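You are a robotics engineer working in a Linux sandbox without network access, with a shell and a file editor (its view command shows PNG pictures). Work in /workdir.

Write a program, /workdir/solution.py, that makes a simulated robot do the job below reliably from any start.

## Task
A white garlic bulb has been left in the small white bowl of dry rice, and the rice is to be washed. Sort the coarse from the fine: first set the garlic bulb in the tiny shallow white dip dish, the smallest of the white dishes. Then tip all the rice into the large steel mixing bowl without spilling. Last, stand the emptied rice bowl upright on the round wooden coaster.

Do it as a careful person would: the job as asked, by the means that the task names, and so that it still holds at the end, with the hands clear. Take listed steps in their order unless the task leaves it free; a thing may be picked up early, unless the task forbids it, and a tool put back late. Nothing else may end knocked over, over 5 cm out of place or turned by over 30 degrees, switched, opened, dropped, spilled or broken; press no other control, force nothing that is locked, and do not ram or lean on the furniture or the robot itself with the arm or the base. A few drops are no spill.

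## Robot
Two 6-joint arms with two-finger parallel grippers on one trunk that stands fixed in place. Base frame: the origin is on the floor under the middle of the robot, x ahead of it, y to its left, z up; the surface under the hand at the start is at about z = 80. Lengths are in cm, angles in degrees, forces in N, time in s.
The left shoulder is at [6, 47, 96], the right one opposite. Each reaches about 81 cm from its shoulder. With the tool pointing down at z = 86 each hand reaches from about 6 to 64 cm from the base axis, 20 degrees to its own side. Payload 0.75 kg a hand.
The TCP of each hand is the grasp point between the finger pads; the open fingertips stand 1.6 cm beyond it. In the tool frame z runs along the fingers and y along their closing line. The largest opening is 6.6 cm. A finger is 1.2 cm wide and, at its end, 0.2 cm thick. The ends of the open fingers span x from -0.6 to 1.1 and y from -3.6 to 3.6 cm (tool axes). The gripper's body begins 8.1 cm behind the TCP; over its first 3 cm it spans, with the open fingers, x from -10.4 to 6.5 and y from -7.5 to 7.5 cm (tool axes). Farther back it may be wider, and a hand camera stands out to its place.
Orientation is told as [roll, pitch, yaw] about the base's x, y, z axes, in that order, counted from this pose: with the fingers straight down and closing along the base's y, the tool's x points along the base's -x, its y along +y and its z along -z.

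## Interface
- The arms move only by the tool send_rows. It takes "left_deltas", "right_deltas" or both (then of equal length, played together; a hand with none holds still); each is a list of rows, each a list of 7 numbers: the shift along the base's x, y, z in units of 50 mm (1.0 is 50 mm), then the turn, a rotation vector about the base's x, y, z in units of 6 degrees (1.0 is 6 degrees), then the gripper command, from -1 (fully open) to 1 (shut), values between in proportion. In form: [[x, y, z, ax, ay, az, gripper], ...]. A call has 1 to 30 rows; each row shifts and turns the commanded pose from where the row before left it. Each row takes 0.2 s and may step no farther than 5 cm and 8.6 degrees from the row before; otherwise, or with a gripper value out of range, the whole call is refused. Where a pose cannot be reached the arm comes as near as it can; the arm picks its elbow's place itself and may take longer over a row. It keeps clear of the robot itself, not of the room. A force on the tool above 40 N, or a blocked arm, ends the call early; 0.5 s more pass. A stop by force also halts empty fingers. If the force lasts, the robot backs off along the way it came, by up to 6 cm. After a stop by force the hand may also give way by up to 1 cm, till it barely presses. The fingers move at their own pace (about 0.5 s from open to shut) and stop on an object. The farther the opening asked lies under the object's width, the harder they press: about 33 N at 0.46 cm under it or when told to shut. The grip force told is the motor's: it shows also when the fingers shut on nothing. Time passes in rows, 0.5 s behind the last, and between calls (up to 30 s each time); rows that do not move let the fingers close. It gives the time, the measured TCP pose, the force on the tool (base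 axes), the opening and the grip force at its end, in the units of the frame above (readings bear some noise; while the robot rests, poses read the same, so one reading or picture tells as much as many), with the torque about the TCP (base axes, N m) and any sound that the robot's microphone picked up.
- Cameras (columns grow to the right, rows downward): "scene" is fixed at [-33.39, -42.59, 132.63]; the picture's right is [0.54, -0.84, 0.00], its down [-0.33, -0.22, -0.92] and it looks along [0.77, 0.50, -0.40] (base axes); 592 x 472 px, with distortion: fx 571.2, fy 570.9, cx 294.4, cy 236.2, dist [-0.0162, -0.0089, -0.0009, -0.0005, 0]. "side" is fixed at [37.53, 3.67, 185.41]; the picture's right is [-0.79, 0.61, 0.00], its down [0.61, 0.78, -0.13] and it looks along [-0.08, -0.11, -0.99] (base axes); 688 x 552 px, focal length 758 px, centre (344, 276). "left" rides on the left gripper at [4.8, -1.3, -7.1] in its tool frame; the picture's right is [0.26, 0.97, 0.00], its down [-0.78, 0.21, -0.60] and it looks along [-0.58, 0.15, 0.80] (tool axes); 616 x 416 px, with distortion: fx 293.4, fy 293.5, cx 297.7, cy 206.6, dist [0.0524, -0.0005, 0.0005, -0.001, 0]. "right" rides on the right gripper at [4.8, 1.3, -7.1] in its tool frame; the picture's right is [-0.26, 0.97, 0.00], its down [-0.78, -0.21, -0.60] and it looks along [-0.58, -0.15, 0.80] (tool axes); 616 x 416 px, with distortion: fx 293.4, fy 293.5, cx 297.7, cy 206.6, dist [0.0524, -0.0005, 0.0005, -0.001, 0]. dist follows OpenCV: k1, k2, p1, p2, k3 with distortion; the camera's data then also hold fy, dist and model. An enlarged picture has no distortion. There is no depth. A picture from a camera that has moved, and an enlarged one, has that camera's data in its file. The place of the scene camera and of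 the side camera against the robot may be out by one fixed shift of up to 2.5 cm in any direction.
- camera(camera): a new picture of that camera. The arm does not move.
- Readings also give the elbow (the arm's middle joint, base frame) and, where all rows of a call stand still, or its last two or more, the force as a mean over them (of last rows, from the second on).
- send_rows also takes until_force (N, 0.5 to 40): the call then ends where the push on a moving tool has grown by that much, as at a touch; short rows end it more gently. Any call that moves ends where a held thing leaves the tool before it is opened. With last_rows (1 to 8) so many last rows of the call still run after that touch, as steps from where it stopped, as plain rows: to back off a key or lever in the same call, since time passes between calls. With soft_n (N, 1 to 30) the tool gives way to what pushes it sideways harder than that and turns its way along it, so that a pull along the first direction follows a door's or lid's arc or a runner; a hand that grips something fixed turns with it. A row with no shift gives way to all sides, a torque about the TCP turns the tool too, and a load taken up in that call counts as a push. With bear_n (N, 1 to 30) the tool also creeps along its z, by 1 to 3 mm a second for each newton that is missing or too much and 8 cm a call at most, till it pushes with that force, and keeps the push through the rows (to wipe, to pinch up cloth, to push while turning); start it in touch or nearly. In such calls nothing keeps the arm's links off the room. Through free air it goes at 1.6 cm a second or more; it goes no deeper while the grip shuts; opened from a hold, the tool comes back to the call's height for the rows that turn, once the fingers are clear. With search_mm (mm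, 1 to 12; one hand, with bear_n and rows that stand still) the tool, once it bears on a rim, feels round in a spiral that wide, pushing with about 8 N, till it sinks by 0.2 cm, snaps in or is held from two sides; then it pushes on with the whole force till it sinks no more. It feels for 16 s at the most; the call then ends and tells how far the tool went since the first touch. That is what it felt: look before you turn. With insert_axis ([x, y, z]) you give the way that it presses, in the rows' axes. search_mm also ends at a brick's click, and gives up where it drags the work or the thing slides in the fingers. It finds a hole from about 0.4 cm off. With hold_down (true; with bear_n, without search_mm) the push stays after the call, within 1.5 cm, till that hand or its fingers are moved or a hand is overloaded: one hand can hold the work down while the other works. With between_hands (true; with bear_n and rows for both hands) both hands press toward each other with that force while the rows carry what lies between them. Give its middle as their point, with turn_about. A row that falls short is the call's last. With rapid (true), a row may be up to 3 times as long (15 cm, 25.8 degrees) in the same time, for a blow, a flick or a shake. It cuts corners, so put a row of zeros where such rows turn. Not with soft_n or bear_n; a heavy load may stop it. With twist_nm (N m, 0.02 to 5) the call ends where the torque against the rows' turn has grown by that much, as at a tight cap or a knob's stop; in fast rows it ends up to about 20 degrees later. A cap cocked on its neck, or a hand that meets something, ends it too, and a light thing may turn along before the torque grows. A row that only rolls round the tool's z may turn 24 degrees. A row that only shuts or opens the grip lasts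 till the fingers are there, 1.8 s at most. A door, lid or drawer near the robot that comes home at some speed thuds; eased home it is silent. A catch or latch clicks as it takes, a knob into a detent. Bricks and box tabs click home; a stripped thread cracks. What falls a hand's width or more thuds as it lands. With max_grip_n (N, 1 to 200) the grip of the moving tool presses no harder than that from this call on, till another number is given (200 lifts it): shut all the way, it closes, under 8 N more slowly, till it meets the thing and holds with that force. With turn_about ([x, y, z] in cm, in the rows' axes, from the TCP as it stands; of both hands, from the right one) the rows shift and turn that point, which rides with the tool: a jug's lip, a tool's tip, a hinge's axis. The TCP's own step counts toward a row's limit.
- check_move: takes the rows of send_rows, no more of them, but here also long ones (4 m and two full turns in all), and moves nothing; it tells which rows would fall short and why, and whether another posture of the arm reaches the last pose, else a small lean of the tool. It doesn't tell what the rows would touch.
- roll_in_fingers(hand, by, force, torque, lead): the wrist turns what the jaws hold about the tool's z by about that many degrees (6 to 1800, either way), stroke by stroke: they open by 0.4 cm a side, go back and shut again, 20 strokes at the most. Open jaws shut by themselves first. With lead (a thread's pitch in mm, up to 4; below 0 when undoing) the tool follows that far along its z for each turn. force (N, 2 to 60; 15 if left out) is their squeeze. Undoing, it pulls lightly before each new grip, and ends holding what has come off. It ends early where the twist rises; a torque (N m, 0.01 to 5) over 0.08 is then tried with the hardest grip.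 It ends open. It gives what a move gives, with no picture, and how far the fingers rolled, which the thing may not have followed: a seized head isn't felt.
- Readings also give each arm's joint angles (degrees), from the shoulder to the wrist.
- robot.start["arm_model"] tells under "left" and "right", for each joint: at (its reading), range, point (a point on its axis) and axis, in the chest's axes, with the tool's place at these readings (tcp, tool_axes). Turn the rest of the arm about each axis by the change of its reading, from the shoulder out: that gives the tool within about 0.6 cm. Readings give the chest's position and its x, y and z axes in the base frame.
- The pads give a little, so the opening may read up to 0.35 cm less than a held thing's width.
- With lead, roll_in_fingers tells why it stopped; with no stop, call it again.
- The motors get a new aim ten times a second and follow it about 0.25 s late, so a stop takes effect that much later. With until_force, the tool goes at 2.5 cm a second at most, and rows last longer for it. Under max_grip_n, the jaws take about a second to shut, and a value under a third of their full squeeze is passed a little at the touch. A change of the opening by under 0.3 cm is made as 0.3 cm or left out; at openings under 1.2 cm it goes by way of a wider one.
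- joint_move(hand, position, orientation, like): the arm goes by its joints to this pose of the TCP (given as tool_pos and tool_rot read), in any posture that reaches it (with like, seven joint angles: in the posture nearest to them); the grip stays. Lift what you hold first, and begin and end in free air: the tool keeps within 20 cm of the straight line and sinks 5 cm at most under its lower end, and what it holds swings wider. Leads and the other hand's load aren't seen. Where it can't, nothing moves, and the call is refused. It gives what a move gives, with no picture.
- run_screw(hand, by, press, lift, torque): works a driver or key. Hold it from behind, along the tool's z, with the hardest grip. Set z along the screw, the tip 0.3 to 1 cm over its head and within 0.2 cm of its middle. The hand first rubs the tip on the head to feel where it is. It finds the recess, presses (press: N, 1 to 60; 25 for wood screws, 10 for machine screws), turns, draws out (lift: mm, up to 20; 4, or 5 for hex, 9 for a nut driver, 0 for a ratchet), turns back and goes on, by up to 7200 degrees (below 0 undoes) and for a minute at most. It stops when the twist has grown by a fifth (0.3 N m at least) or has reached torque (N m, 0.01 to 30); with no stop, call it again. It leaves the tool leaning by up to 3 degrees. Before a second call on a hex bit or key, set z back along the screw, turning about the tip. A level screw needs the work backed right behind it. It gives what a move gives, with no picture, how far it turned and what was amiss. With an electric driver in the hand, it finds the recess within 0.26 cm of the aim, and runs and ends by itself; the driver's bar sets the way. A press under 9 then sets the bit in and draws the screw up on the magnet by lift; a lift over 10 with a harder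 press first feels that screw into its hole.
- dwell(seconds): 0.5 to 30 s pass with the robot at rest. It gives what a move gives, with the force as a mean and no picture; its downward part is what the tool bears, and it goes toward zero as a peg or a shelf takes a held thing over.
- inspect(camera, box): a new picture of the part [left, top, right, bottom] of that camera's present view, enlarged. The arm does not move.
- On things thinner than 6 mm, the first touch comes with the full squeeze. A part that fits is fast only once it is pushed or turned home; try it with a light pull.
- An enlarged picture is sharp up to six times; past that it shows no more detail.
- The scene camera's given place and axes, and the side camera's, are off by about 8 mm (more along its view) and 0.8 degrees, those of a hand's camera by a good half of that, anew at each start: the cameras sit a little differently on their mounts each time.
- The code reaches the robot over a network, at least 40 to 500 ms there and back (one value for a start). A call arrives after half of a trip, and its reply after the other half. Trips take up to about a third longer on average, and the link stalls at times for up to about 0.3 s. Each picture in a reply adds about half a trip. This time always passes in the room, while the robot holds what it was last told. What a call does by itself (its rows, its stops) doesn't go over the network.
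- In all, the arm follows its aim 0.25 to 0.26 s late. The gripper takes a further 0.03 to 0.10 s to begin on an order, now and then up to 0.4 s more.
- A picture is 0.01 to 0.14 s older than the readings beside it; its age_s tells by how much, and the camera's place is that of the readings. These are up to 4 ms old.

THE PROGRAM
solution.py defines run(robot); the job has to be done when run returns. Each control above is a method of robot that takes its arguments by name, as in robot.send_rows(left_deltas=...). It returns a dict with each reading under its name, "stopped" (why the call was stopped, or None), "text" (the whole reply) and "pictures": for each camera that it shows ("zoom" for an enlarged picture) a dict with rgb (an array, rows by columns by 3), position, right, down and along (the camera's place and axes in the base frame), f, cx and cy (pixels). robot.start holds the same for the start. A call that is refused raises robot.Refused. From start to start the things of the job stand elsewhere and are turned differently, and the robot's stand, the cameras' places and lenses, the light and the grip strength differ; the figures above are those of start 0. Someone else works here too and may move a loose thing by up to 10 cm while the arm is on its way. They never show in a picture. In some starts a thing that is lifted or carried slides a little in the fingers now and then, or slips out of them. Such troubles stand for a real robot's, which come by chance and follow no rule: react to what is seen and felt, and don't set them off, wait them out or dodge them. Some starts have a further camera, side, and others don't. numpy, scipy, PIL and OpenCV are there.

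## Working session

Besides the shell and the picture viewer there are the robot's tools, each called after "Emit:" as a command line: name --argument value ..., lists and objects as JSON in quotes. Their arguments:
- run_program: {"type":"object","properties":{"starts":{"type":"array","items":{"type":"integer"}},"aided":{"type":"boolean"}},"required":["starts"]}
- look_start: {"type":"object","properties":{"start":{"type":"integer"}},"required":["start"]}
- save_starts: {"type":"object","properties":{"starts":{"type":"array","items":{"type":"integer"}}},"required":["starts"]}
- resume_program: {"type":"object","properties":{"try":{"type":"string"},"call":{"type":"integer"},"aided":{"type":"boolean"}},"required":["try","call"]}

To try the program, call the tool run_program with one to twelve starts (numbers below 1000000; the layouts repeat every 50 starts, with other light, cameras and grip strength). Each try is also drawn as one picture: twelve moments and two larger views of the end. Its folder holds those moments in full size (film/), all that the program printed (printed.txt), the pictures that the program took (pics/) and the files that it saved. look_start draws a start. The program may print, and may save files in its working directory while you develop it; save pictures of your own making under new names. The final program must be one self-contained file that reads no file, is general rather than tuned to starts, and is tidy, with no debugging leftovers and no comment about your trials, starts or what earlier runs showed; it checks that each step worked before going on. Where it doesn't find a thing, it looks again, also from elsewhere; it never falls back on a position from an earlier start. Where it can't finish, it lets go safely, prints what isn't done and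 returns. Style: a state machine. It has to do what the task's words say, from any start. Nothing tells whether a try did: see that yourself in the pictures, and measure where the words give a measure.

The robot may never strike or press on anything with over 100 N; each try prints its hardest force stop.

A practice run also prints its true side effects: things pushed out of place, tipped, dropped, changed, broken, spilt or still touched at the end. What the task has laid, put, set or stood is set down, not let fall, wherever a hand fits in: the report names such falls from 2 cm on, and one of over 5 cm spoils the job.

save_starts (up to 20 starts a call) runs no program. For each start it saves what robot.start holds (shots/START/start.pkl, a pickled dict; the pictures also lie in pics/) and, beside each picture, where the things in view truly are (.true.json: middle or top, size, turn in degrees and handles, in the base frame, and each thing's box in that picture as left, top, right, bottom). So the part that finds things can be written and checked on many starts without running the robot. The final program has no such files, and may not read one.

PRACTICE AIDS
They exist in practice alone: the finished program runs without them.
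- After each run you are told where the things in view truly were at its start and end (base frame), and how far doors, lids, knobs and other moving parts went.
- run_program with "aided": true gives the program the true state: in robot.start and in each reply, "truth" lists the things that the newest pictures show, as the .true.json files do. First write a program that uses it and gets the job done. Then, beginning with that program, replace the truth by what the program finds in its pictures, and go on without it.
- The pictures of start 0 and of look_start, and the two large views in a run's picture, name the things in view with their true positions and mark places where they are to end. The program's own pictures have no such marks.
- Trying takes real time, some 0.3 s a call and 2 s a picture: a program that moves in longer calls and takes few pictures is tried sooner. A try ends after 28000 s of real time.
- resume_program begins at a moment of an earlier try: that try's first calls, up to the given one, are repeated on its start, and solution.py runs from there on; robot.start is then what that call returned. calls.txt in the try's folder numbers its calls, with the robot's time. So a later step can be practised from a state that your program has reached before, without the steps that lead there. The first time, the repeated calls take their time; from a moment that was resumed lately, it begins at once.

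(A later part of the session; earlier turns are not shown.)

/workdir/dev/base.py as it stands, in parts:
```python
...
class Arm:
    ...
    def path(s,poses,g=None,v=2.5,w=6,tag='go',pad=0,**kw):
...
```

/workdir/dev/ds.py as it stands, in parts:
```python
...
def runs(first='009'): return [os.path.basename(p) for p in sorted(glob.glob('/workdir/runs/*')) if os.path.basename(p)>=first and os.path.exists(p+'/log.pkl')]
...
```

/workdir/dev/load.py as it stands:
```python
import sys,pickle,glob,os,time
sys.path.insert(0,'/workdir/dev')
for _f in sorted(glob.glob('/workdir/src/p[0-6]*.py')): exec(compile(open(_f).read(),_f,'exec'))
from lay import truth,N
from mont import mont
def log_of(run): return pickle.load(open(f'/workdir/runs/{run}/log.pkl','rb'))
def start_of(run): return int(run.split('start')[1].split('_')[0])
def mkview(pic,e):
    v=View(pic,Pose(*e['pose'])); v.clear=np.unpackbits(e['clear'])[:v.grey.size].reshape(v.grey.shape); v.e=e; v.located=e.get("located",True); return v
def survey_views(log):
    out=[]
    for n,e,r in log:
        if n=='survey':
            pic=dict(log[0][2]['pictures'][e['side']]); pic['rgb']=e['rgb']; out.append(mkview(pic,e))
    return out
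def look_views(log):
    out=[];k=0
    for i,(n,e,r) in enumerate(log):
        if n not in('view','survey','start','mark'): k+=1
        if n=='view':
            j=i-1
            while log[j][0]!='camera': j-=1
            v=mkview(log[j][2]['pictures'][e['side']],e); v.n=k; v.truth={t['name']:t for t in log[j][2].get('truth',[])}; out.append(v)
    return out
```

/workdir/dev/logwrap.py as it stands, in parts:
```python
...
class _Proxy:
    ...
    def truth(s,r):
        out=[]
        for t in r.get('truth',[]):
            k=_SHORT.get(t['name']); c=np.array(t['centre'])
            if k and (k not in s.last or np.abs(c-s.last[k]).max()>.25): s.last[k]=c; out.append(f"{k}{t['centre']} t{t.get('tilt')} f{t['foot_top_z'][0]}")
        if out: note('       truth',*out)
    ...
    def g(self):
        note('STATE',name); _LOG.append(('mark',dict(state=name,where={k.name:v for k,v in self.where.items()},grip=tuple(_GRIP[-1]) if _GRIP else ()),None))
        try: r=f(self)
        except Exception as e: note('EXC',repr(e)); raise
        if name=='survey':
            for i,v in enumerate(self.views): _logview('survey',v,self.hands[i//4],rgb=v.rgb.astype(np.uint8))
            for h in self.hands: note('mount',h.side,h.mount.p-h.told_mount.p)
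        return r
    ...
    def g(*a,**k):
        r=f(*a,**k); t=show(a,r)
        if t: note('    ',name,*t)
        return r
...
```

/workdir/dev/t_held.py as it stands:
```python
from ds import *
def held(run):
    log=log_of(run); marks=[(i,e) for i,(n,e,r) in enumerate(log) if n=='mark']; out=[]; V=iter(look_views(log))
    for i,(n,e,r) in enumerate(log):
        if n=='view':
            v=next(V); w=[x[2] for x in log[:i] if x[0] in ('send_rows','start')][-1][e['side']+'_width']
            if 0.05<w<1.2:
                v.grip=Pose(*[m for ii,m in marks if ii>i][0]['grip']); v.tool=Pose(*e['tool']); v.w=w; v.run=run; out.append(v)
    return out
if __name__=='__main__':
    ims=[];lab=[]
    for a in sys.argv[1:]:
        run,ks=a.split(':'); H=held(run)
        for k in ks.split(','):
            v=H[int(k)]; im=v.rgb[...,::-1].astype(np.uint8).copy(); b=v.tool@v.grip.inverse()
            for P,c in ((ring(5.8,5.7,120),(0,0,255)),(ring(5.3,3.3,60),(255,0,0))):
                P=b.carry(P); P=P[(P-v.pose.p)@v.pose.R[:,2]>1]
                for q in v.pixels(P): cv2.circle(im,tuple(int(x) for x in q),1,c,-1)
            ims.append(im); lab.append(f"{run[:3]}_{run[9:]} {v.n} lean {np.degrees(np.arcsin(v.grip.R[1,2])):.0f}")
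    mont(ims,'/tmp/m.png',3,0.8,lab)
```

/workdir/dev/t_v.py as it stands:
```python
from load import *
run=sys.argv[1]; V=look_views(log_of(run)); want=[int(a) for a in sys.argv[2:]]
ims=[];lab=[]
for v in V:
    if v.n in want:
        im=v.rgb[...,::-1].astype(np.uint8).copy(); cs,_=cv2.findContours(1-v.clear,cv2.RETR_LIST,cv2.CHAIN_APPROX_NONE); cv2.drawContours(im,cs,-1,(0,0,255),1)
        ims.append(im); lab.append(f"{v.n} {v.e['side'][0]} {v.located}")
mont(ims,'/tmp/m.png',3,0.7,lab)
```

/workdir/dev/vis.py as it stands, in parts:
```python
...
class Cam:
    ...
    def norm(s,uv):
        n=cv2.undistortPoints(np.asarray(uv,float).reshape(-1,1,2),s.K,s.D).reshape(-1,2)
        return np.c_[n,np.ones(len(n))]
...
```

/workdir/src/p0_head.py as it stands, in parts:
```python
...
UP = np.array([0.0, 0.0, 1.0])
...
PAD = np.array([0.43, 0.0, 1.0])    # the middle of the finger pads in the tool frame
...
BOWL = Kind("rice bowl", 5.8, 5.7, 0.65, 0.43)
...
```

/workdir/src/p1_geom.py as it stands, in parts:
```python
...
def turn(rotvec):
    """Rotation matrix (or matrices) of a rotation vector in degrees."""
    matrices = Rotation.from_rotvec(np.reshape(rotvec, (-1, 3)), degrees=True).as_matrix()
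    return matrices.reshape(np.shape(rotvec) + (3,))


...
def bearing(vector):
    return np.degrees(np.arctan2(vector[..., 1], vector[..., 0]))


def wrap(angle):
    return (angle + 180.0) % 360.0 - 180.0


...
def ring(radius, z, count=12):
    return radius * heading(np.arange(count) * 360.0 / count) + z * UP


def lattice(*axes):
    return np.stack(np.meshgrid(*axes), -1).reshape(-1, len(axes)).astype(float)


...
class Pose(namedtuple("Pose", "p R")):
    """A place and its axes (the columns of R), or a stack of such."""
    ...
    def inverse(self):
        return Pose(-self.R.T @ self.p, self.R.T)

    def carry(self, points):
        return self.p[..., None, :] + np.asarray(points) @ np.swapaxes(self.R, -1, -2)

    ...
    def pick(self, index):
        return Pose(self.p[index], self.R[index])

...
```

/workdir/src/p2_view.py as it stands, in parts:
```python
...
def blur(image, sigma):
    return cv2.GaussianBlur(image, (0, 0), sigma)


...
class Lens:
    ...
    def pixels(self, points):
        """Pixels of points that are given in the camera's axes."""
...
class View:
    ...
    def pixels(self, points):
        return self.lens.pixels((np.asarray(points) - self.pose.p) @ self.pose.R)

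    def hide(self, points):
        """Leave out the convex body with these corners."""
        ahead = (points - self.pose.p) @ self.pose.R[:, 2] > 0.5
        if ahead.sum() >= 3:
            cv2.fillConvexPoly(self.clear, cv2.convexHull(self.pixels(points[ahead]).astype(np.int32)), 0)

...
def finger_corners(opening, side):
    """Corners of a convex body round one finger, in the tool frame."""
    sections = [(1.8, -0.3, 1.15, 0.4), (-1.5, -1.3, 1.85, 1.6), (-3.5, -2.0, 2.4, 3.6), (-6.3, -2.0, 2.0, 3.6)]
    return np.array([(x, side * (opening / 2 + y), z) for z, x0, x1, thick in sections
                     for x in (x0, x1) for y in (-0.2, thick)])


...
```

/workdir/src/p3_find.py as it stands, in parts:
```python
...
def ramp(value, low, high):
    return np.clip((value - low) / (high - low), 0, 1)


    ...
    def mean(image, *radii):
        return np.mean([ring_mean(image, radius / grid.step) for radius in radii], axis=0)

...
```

```bash
cd /workdir && sed -n '/STATE take_bowl/,/STATE review/p' runs/017_start44/notes.txt | sed 's/ shift.*//; s/F \[.*\] w/w/' | cut -c1-120 | sed -n '1,64p'; cd dev; python3 t_v.py 017_start44 60 75 77 79 65 67 72
```

```text
STATE take_bowl
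     plan_grip 4.95 right lean 45.00 [ 39.89 -22.77  85.03]
  #48 105.90 r 3 [38.26, -18.61, 100.62] [-1.9, -1.9, 43.0] w 3.19 0.10 
  #49 112.00 r 27 [27.96, -24.95, 97.68] [17.6, -46.4, -10.9] w 3.19 0.00 
  #50 look r True tool [ 27.87 -25.83  97.76]
  #51 115.60 r 11 [33.74, -23.25, 90.58] [15.2, -45.1, -7.4] w 3.19 0.10 
  #52 look r True tool [ 33.98 -24.17  90.73]
  #53 119.60 r 13 [38.06, -22.33, 86.59] [15.7, -44.2, -7.9] w 3.19 0.20 
  #54 122.20 r 9 [40.01, -21.76, 84.72] [15.5, -44.1, -7.4] w 3.19 0.10 
  #55 123.70 r 3 [40.03, -21.8, 84.69] [15.3, -44.0, -7.3] w 1.29 0.10 
  #56 125.30 r 3 [40.07, -21.69, 84.62] [15.3, -44.1, -6.9] w 0.39 33.00 
       truth b[40.4, -17.0, 83.0] t3 f79.8
  #57 128.20 r 11 [39.82, -21.65, 87.85] [15.1, -44.2, -6.7] w 0.38 32.90 
       truth b[40.1, -17.0, 86.2] t4 f82.9
     measure_grip 0.07
  #58 look r True tool [ 40.26 -22.63  88.04]
  #59 132.80 r 15 [36.64, -24.35, 100.59] [15.5, -43.5, -7.2] w 0.38 33.00 
       truth b[36.4, -19.6, 98.7] t5 f95.3
     measure_grip 0.05
  #60 look r True tool [ 36.57 -25.17 100.65]
STATE pour
  #61 140.40 r 30 [43.47, 14.19, 103.7] [-73.4, -47.6, 113.6] w 0.35 32.50 
       truth b[43.8, 16.0, 98.8] t55 f90.5
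  #62 142.00 r 4 [43.45, 14.28, 103.76] [-73.6, -47.7, 114.0] w 0.34 33.20 
  #63 143.80 r 5 [43.58, 14.16, 104.36] [-76.0, -48.1, 114.9] w 0.34 33.10 
       truth b[44.1, 16.0, 99.5] t56 f91.1
  #64 148.30 l 19 [32.68, 41.08, 122.76] [1.7, -9.5, -90.8] w 6.60 0.10 
       truth b[44.1, 16.0, 99.8] t56 f91.4
  #65 look l True tool [ 32.45  41.46 123.48]
     sight steel bowl None
  #66 152.60 l 14 [23.69, 35.99, 117.71] [3.5, -13.9, -63.7] w 6.60 0.00 
  #67 look l True tool [ 23.16  36.31 118.28]
     sight steel bowl [37.6 21.4 80. ]
  #68 159.20 r 26 [37.02, 14.95, 107.99] [-111.8, -20.4, 136.0] w 0.34 32.80 
       truth b[41.1, 16.2, 104.0] t96 f95.6
  #69 164.10 r 21 [31.6, 16.12, 111.82] [-129.0, 4.8, 138.8] w 0.30 33.00 
       truth b[37.5, 17.3, 109.8] t128 f101.7
  #71 171.10 r 20 [43.86, 14.23, 104.23] [-76.3, -47.6, 114.9] w 0.31 33.20 
       truth b[44.4, 16.2, 99.5] t59 f91.0
  #72 look l True tool [ 23.17  36.33 118.29]
     rice_area steel bowl 48.75
  #73 176.10 l 18 [30.94, 49.48, 114.94] [2.4, -1.4, -1.2] w 6.60 0.10 
       truth b[44.5, 16.3, 99.9] t59 f91.4
STATE stand_bowl
  #74 181.10 r 21 [45.34, -12.59, 101.36] [9.8, -47.6, 5.8] w 0.26 32.90 
       truth b[45.5, -8.0, 98.9] t16 f94.6
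     measure_grip -0.68
  #75 look r False tool [ 45.27 -13.41 101.42]
  #76 185.20 r 13 [37.69, -5.82, 94.35] [5.0, -31.0, 38.7] w 0.26 32.60 
       truth b[34.5, -2.2, 91.8] t5 f88.5
     measure_grip -0.63
  #77 look r True tool [37.74 -6.3  94.56]
     sight coaster [46.87 -5.19 80.  ]
  #78 190.30 r 17 [47.62, -9.83, 89.26] [15.4, -52.2, 0.8] w 0.26 33.00 
       truth b[48.5, -5.2, 87.3] t22 f82.2
     measure_grip -0.63
  #79 look r True tool [ 48.22 -10.82  89.45]
  #80 193.20 r 7 [47.32, -9.54, 87.73] [21.5, -51.4, -3.4] w 0.26 33.10 
       truth b[48.2, -4.8, 86.3] t22 f80.8
  #81 195.40 r 7 [47.15, -9.68, 86.74] [21.4, -50.9, -3.1] w 0.26 32.90 
       truth b[48.0, -4.9, 85.3] t22 f79.9
  #82 197.40 r 6 [47.22, -9.61, 86.46] [21.4, -50.7, -3.4] w 0.26 33.20 
       truth b[48.1, -4.8, 85.0] t21 f79.6
  #83 199.30 r 6 [47.28, -9.6, 86.33] [22.5, -50.9, -4.4] w 0.25 33.40 
```

View /tmp/m.png

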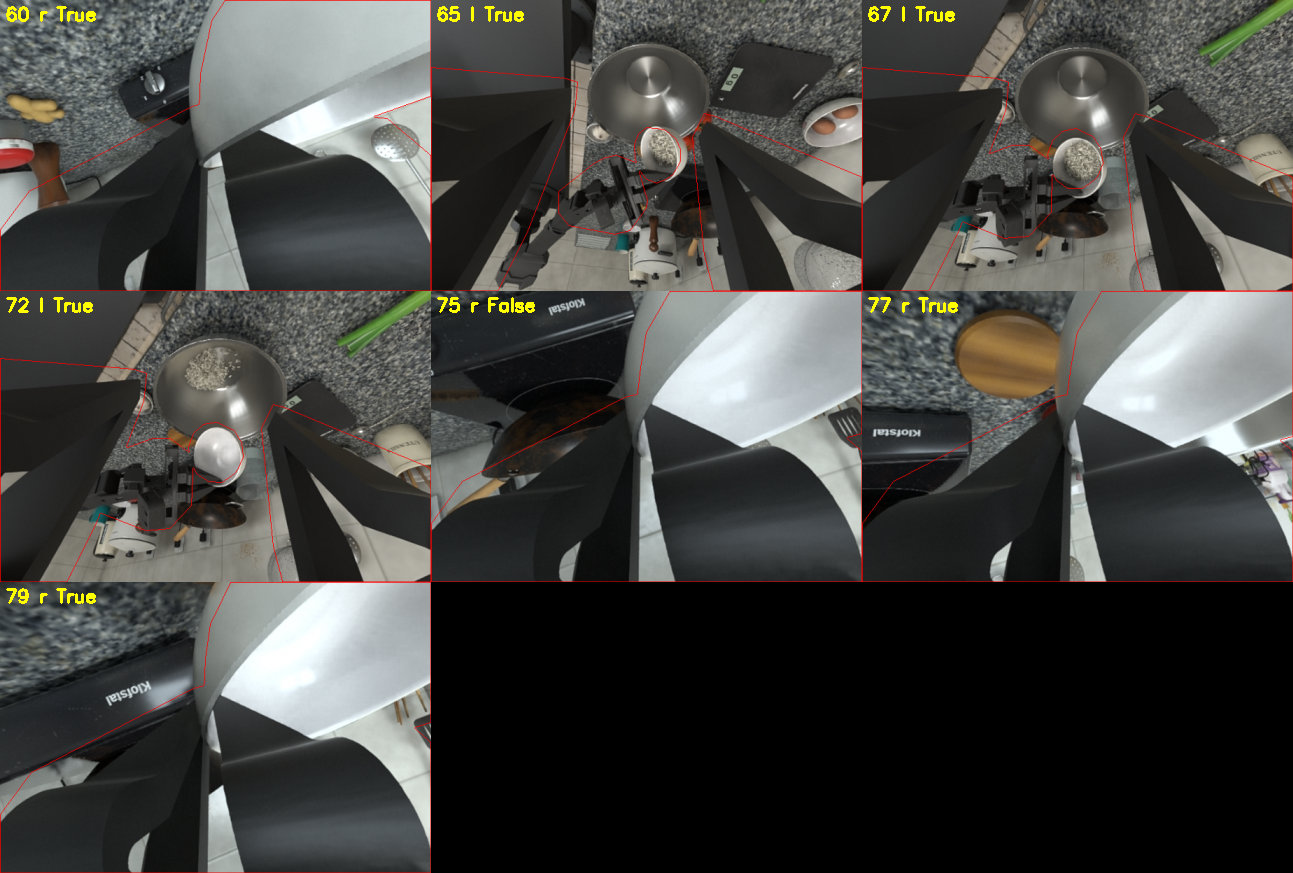

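```bash
cd /workdir/dev && cat t_grip.py ds.py; time python3 t_grip.py 017 | tail -50
```

```text
from t_held import *
if __name__=='__main__':
  rows=[]; ims=[]; lab=[]
  for run in runs(sys.argv[1]):
    H=held(run)
    for v in [H[0],H[-1]] if H else []:
        if not v.located or 'small rice bowl' not in v.truth: continue
        t=v.truth['small rice bowl']; v.clear[:]=1
        for side in (1,-1): v.hide(v.tool.carry(finger_corners(v.w,side)))
        v.past_fingers=v.clear; t0=time.time(); g,x=measure_grip(v,Pose(*v.e['mount']),v.grip); dt=time.time()-t0
        out=[]
        for G in (v.grip,g):
            b=v.tool@G.inverse(); out.append((b.inverse().carry([t['centre']])[0]-[0,0,2.85],np.degrees(np.arccos(b.R[2,2]))))
        if x>.45 or abs(out[1][0][2])>.35: print(run[:3],run[9:],v.n,'x',round(x,1),'before',out[0][0].round(1),'after',out[1][0].round(1),f'tilt {out[1][1]:.0f}/{t["tilt"]}')
        rows.append(np.r_[out[0][0],out[1][0]])
        im=v.rgb[...,::-1].astype(np.uint8).copy(); P=b.carry(ring(5.7,5.65,120)); P=P[(P-v.pose.p)@v.pose.R[:,2]>1]
        for q in v.pixels(P): cv2.circle(im,tuple(int(x) for x in q),2,(0,0,255),-1)
        ims.append(im[:300]); lab.append(f'{run[9:]} {v.n}')
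  print(np.std(rows,0).round(2),np.mean(rows,0).round(2),dt); mont(ims[:24],'/tmp/m.png',4,0.6,lab[:24])
from load import *
NAMES={'garlic bulb':GARLIC,'small rice bowl':BOWL,'dip dish':DISH,'steel mixing bowl':STEEL,'round wooden coaster':COASTER}
def dataset(run):
    """look views with the last known truth (in the counter frame) and state"""
    log=log_of(run); last={}; out=[]; k=0; state=None; fit=None; first={}
    for i,(n,e,r) in enumerate(log):
        if n not in('view','survey','start','mark'): k+=1
        if r and 'truth' in r:
            for t in r['truth']:
                if t['name'] in NAMES: last[NAMES[t['name']]]=t; first.setdefault(NAMES[t['name']],t)
        if n=='mark':
            state=e['state']
            if fit is None and len(e['where'])>=4:
                ks=[q for q in (BOWL,DISH,COASTER,STEEL) if q in first]
                A=np.array([first[q]['centre'][:2] for q in ks]); B=np.array([e['where'][q.name][:2] for q in ks]); w=np.array([1,1,.4,.4])[:len(ks)]
                def tr(x,P): c,s=np.cos(x[2]),np.sin(x[2]); return (P-[40,-10])@np.array([[c,s],[-s,c]])*(1+x[3])+[40,-10]+x[:2]
                x=least_squares(lambda x:((tr(x,A)-B)*w[:,None]).ravel(),np.zeros(4)).x; fit=lambda P,x=x:tr(x,np.array(P[:2]))
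        if n=='view' and fit is not None:
            j=i-1
            while log[j][0]!='camera': j-=1
            v=mkview(log[j][2]['pictures'][e['side']],e); v.n=k; v.state=state; v.run=run
            v.at={q:np.r_[fit(t['centre']),t['foot_top_z'][0]] for q,t in last.items()}; v.tilts={q:t.get('tilt',0) for q,t in last.items()}
            out.append(v)
    return out
def runs(first='009'): return [os.path.basename(p) for p in sorted(glob.glob('/workdir/runs/*')) if os.path.basename(p)>=first and os.path.exists(p+'/log.pkl')]
def shown(v,kind,foot,pad=0):
    P=foot+ring(kind.radius+pad,kind.height,36); return v.shows(P).mean()
def elev(v,p): d=v.pose.p-p; return np.degrees(np.arctan2(d[2],np.hypot(*d[:2])))
017 12 58 x 0.3 before [0.3 0.4 0.1] after [0.3 0.3 0.4] tilt 2/2
017 14 109 x 0.9 before [ 0.2 -1.  -1.1] after [ 0.  -0.6 -0.1] tilt 1/2
017 16 58 x 0.7 before [-0.1 -0.2 -1. ] after [-0.1 -0.5 -0. ] tilt 5/2
017 16 106 x 0.6 before [-0.1  0.  -0.7] after [-0.2  0.   0.2] tilt 3/3
017 23 58 x 0.7 before [-0.4  1.  -0.6] after [-0.3  1.  -0.2] tilt 5/6
017 23 106 x 0.5 before [ 0.1  0.6 -0.4] after [ 0.1  0.6 -0. ] tilt 1/3
017 26 77 x 1.3 before [-0.  -1.  -1.7] after [-0.2 -0.6 -0.2] tilt 2/3
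017 46 115 x 0.2 before [ 0.4 -0.2  0.3] after [ 0.4 -0.1  0.4] tilt 1/7
[0.29 0.45 0.55 0.3  0.39 0.18] [ 0.21  0.03 -0.12  0.21  0.07  0.06] 0.21694564819335938
real	0m5.953s
user	0m5.498s
sys	0m0.692s
```

```bash
cd /workdir/dev && cat t_held.py; cat > t_g3.py <<'E'
from t_held import *
from multiprocessing import Pool
def mg(view, mount, planned, along=1.0, dr=4.0, wd=0.002, wp=0.0005, counts0=(19,6,11), steps0=(0.07,1.2,1.2), mid=0.7, ws=0.0, far=0.7, nearw=60):
    camera, pad = planned @ mount, planned.carry([PAD])[0]
    rim = ring(BOWL.radius - 0.05, BOWL.height - 0.15, 144)
    near = np.abs(wrap(bearing(rim) - bearing(camera.p))) < nearw
    dy, dx = np.gradient(blur(view.light, 1.5) - blur(view.light, 5.0))
    slopes = np.pad(blur(np.dstack([dx, dy]) / np.sqrt(dx * dx + dy * dy + 0.006 ** 2)[..., None], 1.0), [(1, 1), (1, 1), (0, 0)])
    inside, clear = np.pad(np.ones_like(view.clear), 1), np.pad(view.clear, 1)
    best, steps = np.array([mid, 0.0, 0.0]), np.array(steps0)
    way=planned.R[:,2]/-planned.R[2,2]; way=along*way*[0,1,1]-(1-along)*UP
    for counts in (counts0, (4, 4, 4)):
        trials = best + steps * lattice(*(np.arange(-n, n + 1) for n in counts))
        slide, droop, pivot = trials.T
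        axes = turn(np.outer(-droop - dr * slide, [0, 1, 0]) + np.outer(pivot, planned.R[:, 1]))
        bowls = Pose(pad, axes) @ Pose(-pad + np.outer(slide, way), np.eye(3))
        uv = view.lens.pixels((bowls.carry(rim) - camera.p) @ camera.R)
        across = (np.roll(uv, -1, 1) - np.roll(uv, 1, 1))[..., ::-1] * [1, -1]
        across /= np.linalg.norm(across, axis=-1, keepdims=True) + 1e-9
        cells = tuple(np.moveaxis(np.clip(np.rint(uv[..., ::-1]) + 1, 0, np.array(clear.shape) - 1).astype(int), -1, 0))
        over_rim = ((camera.p - bowls.p) * axes[..., 2]).sum(-1) - BOWL.height
        weights = np.where(near, inside[cells], far * clear[cells] * ramp(over_rim, 0.2, 0.8)[:, None])
        edges = (weights * (slopes[cells] * across).sum(-1)).reshape(len(trials), -1, 6).sum(-1)
        scores = np.abs(edges).sum(-1) / (weights.sum(-1) + 5) - wd * droop ** 2 - wp * pivot ** 2 - ws*np.minimum(slide,0)**2
        best, steps = trials[scores.argmax()], steps / 3
    return bowls.pick(scores.argmax()).inverse() @ planned, best, scores.max()
def data():
    D=[]
    for run in runs('014'):
        for v in held(run):
            if not v.located or 'small rice bowl' not in v.truth: continue
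            v.t=v.truth['small rice bowl']; v.clear[:]=1; v.run=run
            for side in (1,-1): v.hide(v.tool.carry(finger_corners(v.w,side)))
            D.append(v)
    return D
def one(a):
    v=D[a[0]]; g,x,s=mg(v,Pose(*v.e['mount']),v.grip,**a[1]); b=v.tool@g.inverse()
    return np.r_[b.inverse().carry([v.t['centre']])[0]-[0,0,2.85],np.degrees(np.arccos(b.R[2,2]))-v.t['tilt'],x,s]
def ev(kw,show=False):
    with Pool(8) as p: R=np.array(p.map(one,[(i,kw) for i in range(len(D))]))
    print(kw,len(R),'rms',np.sqrt((R[:,:4]**2).mean(0)).round(2),'max',np.abs(R[:,:4]).max(0).round(1),'minscore',R[:,7].min().round(2))
    if show:
        for v,r in zip(D,R):
            if abs(r[2])>.4 or abs(r[3])>6 or abs(r[1])>.8 or abs(r[6])>9: print('   ',v.run,v.n,r.round(1))
    return R
D=data()
if __name__=='__main__':
    print(os.cpu_count())
    ev(dict(along=0),True); ev(dict(along=1)); ev(dict(along=.6))
    ev(dict(along=1,counts0=(17,4,18),steps0=(.07,1.5,1.6),mid=.8,wp=0.0002),True)
E
time python3 t_g3.py
```

```text
from ds import *
def held(run):
    log=log_of(run); marks=[(i,e) for i,(n,e,r) in enumerate(log) if n=='mark']; out=[]; V=iter(look_views(log))
    for i,(n,e,r) in enumerate(log):
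        if n=='view':
            v=next(V); w=[x[2] for x in log[:i] if x[0] in ('send_rows','start')][-1][e['side']+'_width']
            if 0.05<w<1.2:
                v.grip=Pose(*[m for ii,m in marks if ii>i][0]['grip']); v.tool=Pose(*e['tool']); v.w=w; v.run=run; out.append(v)
    return out
if __name__=='__main__':
    ims=[];lab=[]
    for a in sys.argv[1:]:
        run,ks=a.split(':'); H=held(run)
        for k in ks.split(','):
            v=H[int(k)]; im=v.rgb[...,::-1].astype(np.uint8).copy(); b=v.tool@v.grip.inverse()
            for P,c in ((ring(5.8,5.7,120),(0,0,255)),(ring(5.3,3.3,60),(255,0,0))):
                P=b.carry(P); P=P[(P-v.pose.p)@v.pose.R[:,2]>1]
                for q in v.pixels(P): cv2.circle(im,tuple(int(x) for x in q),1,c,-1)
            ims.append(im); lab.append(f"{run[:3]}_{run[9:]} {v.n} lean {np.degrees(np.arcsin(v.grip.R[1,2])):.0f}")
    mont(ims,'/tmp/m.png',3,0.8,lab)
2
{'along': 0} 179 rms [0.38 0.37 0.21 2.  ] max [ 1.2  1.1  0.7 15.4] minscore 0.48
    014_start4 70 [-0.  -0.9 -0.  -2.9  0.1 -1.2 -5.6  0.7]
    014_start4 72 [ 0.1 -1.  -0.1 -3.3  0.1 -1.2 -5.2  0.7]
    015_start4 60 [-0.2 -0.9 -0.1 -0.7  0.5 -0.4 -0.4  0.8]
    015_start4 72 [-0.1 -0.8 -0.3 -0.8  0.3 -1.2 -2.4  0.8]
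    015_start4 74 [ 0.1 -1.   0.   1.8  0.6 -2.  -1.2  0.8]
    015_start4 76 [-0.1 -0.9 -0.   0.9  0.5 -1.2 -1.6  0.8]
    017_start12 58 [ 0.3  0.3  0.4  0.4  0.3 -0.4  2.8  0.7]
    017_start12 60 [ 0.3  0.4  0.5 -2.7  0.3 -0.4  2.4  0.6]
    017_start12 75 [ 0.4  0.3  0.4  1.3  0.3 -0.4  2.4  0.7]
    017_start12 102 [0.3 0.4 0.5 0.4 0.3 0.  2.8 0.7]
    017_start12 104 [ 0.4  0.4  0.5 -2.7  0.2 -1.2  1.6  0.7]
    017_start12 106 [ 0.3  0.2  0.4 -1.8  0.2 -1.2  1.6  0.7]
    017_start23 58 [-0.3  1.  -0.2 -1.1  0.7 -6.4  0.4  0.6]
    017_start23 60 [-0.3  1.1 -0.1  0.3  0.7 -6.4  0.4  0.6]
    017_start39 91 [ 0.5  0.5  0.5 -1.3  0.   1.2  0.4  0.7]
    017_start39 93 [ 0.6  0.5  0.5 -3.3  0.   1.6  0.4  0.7]
    017_start39 106 [  0.6   0.1   0.2  -3.    0.3  -1.2 -11.2   0.7]
    017_start39 108 [  0.3   0.3   0.2  -2.4   0.3  -1.6 -10.8   0.7]
    017_start39 110 [  0.5   0.2   0.1  -2.8   0.3  -1.6 -10.8   0.6]
    017_start44 77 [ 0.2  1.1 -0.7 15.4 -0.6  0.4  5.6  0.6]
    017_start44 79 [  0.    0.3  -0.1  -2.4  -0.   -1.2 -12.    0.6]
    017_start46 79 [ 0.2  0.5 -0.5 -0.  -0.4 -3.6 -0.8  0.5]
    017_start46 107 [ 0.4 -0.   0.6  3.4  0.1  0.   5.6  0.6]
    017_start46 115 [ 0.4 -0.1  0.4 -6.   0.2  0.   4.4  0.7]
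    017_start6 128 [ 1.  -0.9  0.2 -2.6  0.1 -4.8  2.8  0.6]
    017_start6 170 [ 1.2 -0.7  0.6 -1.  -0.4  0.8  8.   0.6]
{'along': 1} 179 rms [0.38 0.44 0.24 1.48] max [1.2 1.6 1.7 7. ] minscore 0.44
{'along': 0.6} 179 rms [0.38 0.37 0.28 2.09] max [ 1.2  1.5  1.7 13.5] minscore 0.47
{'along': 1, 'counts0': (17, 4, 18), 'steps0': (0.07, 1.5, 1.6), 'mid': 0.8, 'wp': 0.0002} 179 rms [0.38 0.51 0.34 2.09] max [ 1.2  1.8  1.6 14.3] minscore 0.46
    014_start4 72 [ 0.  -1.  -0.2 -2.  -0.1  0.5 -6.4  0.7]
    015_start6 120 [ 1.   0.2  0.4 -1.2  0.6 -3.  -1.6  0.6]
    016_start14 76 [ 0.3 -0.4 -0.1 -0.7  0.  -0.5 -9.1  0.7]
    016_start16 73 [-0.5  1.6 -0.1 -1.1  1.6 -0.5 -3.7  0.6]
    016_start16 75 [-0.6  1.2 -0.3 -2.6  1.5  2.   1.1  0.6]
    016_start16 77 [-0.5  1.6 -0.1 -2.3  1.6  0.5 -3.2  0.6]
    017_start12 60 [0.3 0.7 0.8 1.9 0.5 0.  6.9 0.7]
    017_start12 102 [ 0.3  0.8  0.7  3.8  0.5 -1.   6.4  0.7]
    017_start12 104 [ 0.4  0.8  0.9  0.3  0.5 -1.   6.4  0.7]
    017_start12 106 [ 0.3  0.5  0.5 -1.6  0.2 -0.5  2.1  0.7]
    017_start14 75 [-0.4  1.6 -0.   6.9  1.5  0.5 -9.1  0.6]
    017_start14 105 [ -0.1   0.7   0.1   2.    1.   -0.5 -11.2   0.7]
    017_start14 107 [ 0.1  0.8  0.2  0.1  1.2 -3.  -9.1  0.6]
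    017_start14 109 [  0.    0.8   0.2   1.5   1.2  -2.  -10.7   0.7]
    017_start23 58 [-0.3  1.7 -0.9  4.1 -0.1 -3.  10.1  0.6]
    017_start23 60 [-0.3  1.8 -1.1  7.5 -0.3 -3.   8.   0.6]
    017_start26 75 [ -0.2   0.8  -0.2   3.4   0.9  -0.5 -13.9   0.6]
    017_start26 77 [ -0.3   1.5   0.2   5.6   1.5  -2.  -14.9   0.6]
    017_start39 62 [ 0.2  1.   0.2  1.1  0.9  0.  -8.   0.7]
    017_start39 65 [ 0.2  1.1  0.1 -1.3  0.9  0.  -8.   0.7]
    017_start39 91 [ 0.5  0.8  0.6  0.1  0.3 -1.5  3.2  0.6]
    017_start39 93 [ 0.6  0.8  0.7 -4.7  0.3 -1.   3.7  0.6]
    017_start39 106 [  0.6   0.5   0.2  -2.    0.3  -1.  -12.3   0.8]
    017_start39 108 [  0.3   0.7   0.2  -1.2   0.3  -1.  -12.3   0.8]
    017_start39 110 [  0.5   0.5   0.1  -1.3   0.3  -1.  -12.3   0.7]
    017_start44 77 [  0.2   0.9  -0.6  -0.2  -0.4  -0.5 -11.7   0.6]
    017_start44 79 [  0.    0.3  -0.2  -2.1  -0.   -1.5 -12.3   0.6]
    017_start44 105 [-0.   0.1 -0.5  0.9 -0.3 -1.   0.   0.6]
    017_start44 109 [ 0.   0.1 -0.5 -0.1 -0.2 -1.   1.1  0.6]
    017_start46 107 [ 0.4 -0.3  0.8  4.   0.2  1.   5.9  0.6]
    017_start46 115 [ 0.4 -0.2  0.6 -4.9  0.2  1.   4.8  0.6]
    017_start6 62 [0.7 0.4 1.6 4.6 0.5 2.5 8.5 0.5]
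    017_start6 128 [ 1.  -0.9  0.  -1.3 -0.  -5.   1.6  0.5]
    017_start6 130 [ 0.8 -1.2  0.  14.3 -0.4 -0.5 18.7  0.6]
    017_start6 168 [0.5 0.8 1.6 2.5 0.6 0.5 8.  0.6]
    017_start6 170 [ 1.2 -1.1  0.8  0.1 -0.4  2.5  8.5  0.6]
    017_start6 174 [ 0.9  0.3  1.5  7.8  0.8 -3.   9.6  0.6]
real	1m30.686s
user	2m36.914s
sys	0m18.098s
```

```bash
cd /workdir/dev && cat > /tmp/a.py <<'E'
import sys; sys.path.insert(0,'/workdir/dev')
import t_g3
from t_g3 import *
c=dict(counts0=(16,4,15),steps0=(.07,1.5,1.6),mid=.8)
ev(dict(along=0,wp=.0003,ws=.3,**c),True)
ev(dict(along=0,wp=.0005,ws=.3,**c))
ev(dict(along=0.3,wp=.0004,ws=.3,**c))
ev(dict(along=0,wp=.0003,ws=.3,far=1.0,**c))
ev(dict(along=0,wp=.0003,ws=.3,nearw=75,**c))
E
sed -i 's/Pool(8)/Pool(2)/' t_g3.py; OMP_NUM_THREADS=1 python3 /tmp/a.py
```

```text
{'along': 0, 'wp': 0.0003, 'ws': 0.3, 'counts0': (16, 4, 15), 'steps0': (0.07, 1.5, 1.6), 'mid': 0.8} 179 rms [0.38 0.37 0.33 2.77] max [ 1.2  1.5  2.1 17.5] minscore 0.5
    014_start4 70 [-0.  -0.9 -0.1 -2.1 -0.   0.  -6.4  0.7]
    014_start4 72 [ 0.1 -1.  -0.1 -2.6  0.1 -1.5 -5.9  0.7]
    015_start4 60 [-0.2 -0.8 -0.1 -0.4  0.5  0.  -0.5  0.8]
    015_start4 72 [-0.2 -0.8 -0.1 -1.2  0.4 -0.5 -1.6  0.8]
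    015_start4 74 [ 0.1 -1.   0.   1.5  0.5 -1.5 -1.6  0.8]
    015_start4 76 [-0.1 -0.9 -0.   0.6  0.5 -1.5 -1.6  0.8]
    016_start16 77 [-0.6 -0.2 -0.   1.9  1.6  1.   9.1  0.6]
    017_start12 60 [ 0.4  0.3  0.5  0.   0.5 -3.5  4.3  0.6]
    017_start12 75 [ 0.4  0.3  0.4  1.5  0.3 -0.5  2.7  0.7]
    017_start12 102 [ 0.4  0.4  0.4  0.1  0.3 -0.5  2.7  0.7]
    017_start12 104 [ 0.4  0.3  0.6 -3.3  0.3 -0.5  2.7  0.7]
    017_start12 106 [ 0.3  0.2  0.6 -1.6  0.3 -0.5  2.7  0.7]
    017_start23 58 [-0.3  1.5 -0.9  3.9 -0.2 -2.5 10.1  0.5]
    017_start23 60 [-0.4  0.9 -0.2  4.3  0.3 -1.5 -3.7  0.6]
    017_start39 91 [ 0.5  0.5  0.6 -0.2  0.1  2.   1.1  0.7]
    017_start39 93 [ 0.6  0.4  0.5 -5.   0.3 -2.   3.2  0.7]
    017_start39 106 [  0.6   0.1   0.1  -3.    0.3  -1.5 -11.2   0.7]
    017_start39 108 [  0.3   0.3   0.2  -1.9   0.1   1.  -11.7   0.7]
    017_start39 110 [  0.5   0.2   0.   -1.5   0.1   1.  -11.7   0.7]
    017_start44 77 [  0.1   0.5  -0.1   0.6  -0.   -1.5 -11.2   0.6]
    017_start44 79 [  0.    0.3  -0.2  -2.1  -0.   -1.5 -12.3   0.6]
    017_start44 109 [ 0.  -0.  -0.4 -0.3 -0.2 -1.   1.1  0.6]
    017_start46 107 [ 0.4 -0.   0.7  3.9  0.2  0.5  5.9  0.6]
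    017_start46 115 [ 0.4 -0.   0.6 -4.3  0.2  1.5  5.3  0.7]
    017_start6 60 [ 0.6 -0.1  1.   3.4  0.2  2.   5.9  0.5]
    017_start6 62 [ 0.7 -0.1  1.2  2.2  0.3  2.5  6.4  0.5]
    017_start6 78 [ 0.6 -0.4  0.5 15.5 -0.2  3.  10.7  0.5]
    017_start6 128 [ 0.8 -0.6  2.1  8.3  1.3  0.  -6.4  0.5]
    017_start6 130 [  0.8   0.2   1.2  16.3   0.8  -5.  -18.7   0.5]
    017_start6 132 [  0.8   0.4   1.4  17.5   0.8  -4.5 -19.2   0.5]
    017_start6 170 [ 1.2 -0.5  0.8 -0.2  0.1 -7.  -0.5  0.6]
{'along': 0, 'wp': 0.0005, 'ws': 0.3, 'counts0': (16, 4, 15), 'steps0': (0.07, 1.5, 1.6), 'mid': 0.8} 179 rms [0.38 0.37 0.28 2.11] max [ 1.2  1.5  1.4 16.9] minscore 0.44
{'along': 0.3, 'wp': 0.0004, 'ws': 0.3, 'counts0': (16, 4, 15), 'steps0': (0.07, 1.5, 1.6), 'mid': 0.8} 179 rms [0.38 0.34 0.29 1.6 ] max [1.2 1.6 1.6 5.2] minscore 0.43
{'along': 0, 'wp': 0.0003, 'ws': 0.3, 'far': 1.0, 'counts0': (16, 4, 15), 'steps0': (0.07, 1.5, 1.6), 'mid': 0.8} 179 rms [0.38 0.38 0.26 2.36] max [ 1.2  1.5  1.4 17.5] minscore 0.51
{'along': 0, 'wp': 0.0003, 'ws': 0.3, 'nearw': 75, 'counts0': (16, 4, 15), 'steps0': (0.07, 1.5, 1.6), 'mid': 0.8} 179 rms [0.38 0.37 0.26 2.5 ] max [ 1.2  1.   1.4 16.9] minscore 0.44
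```

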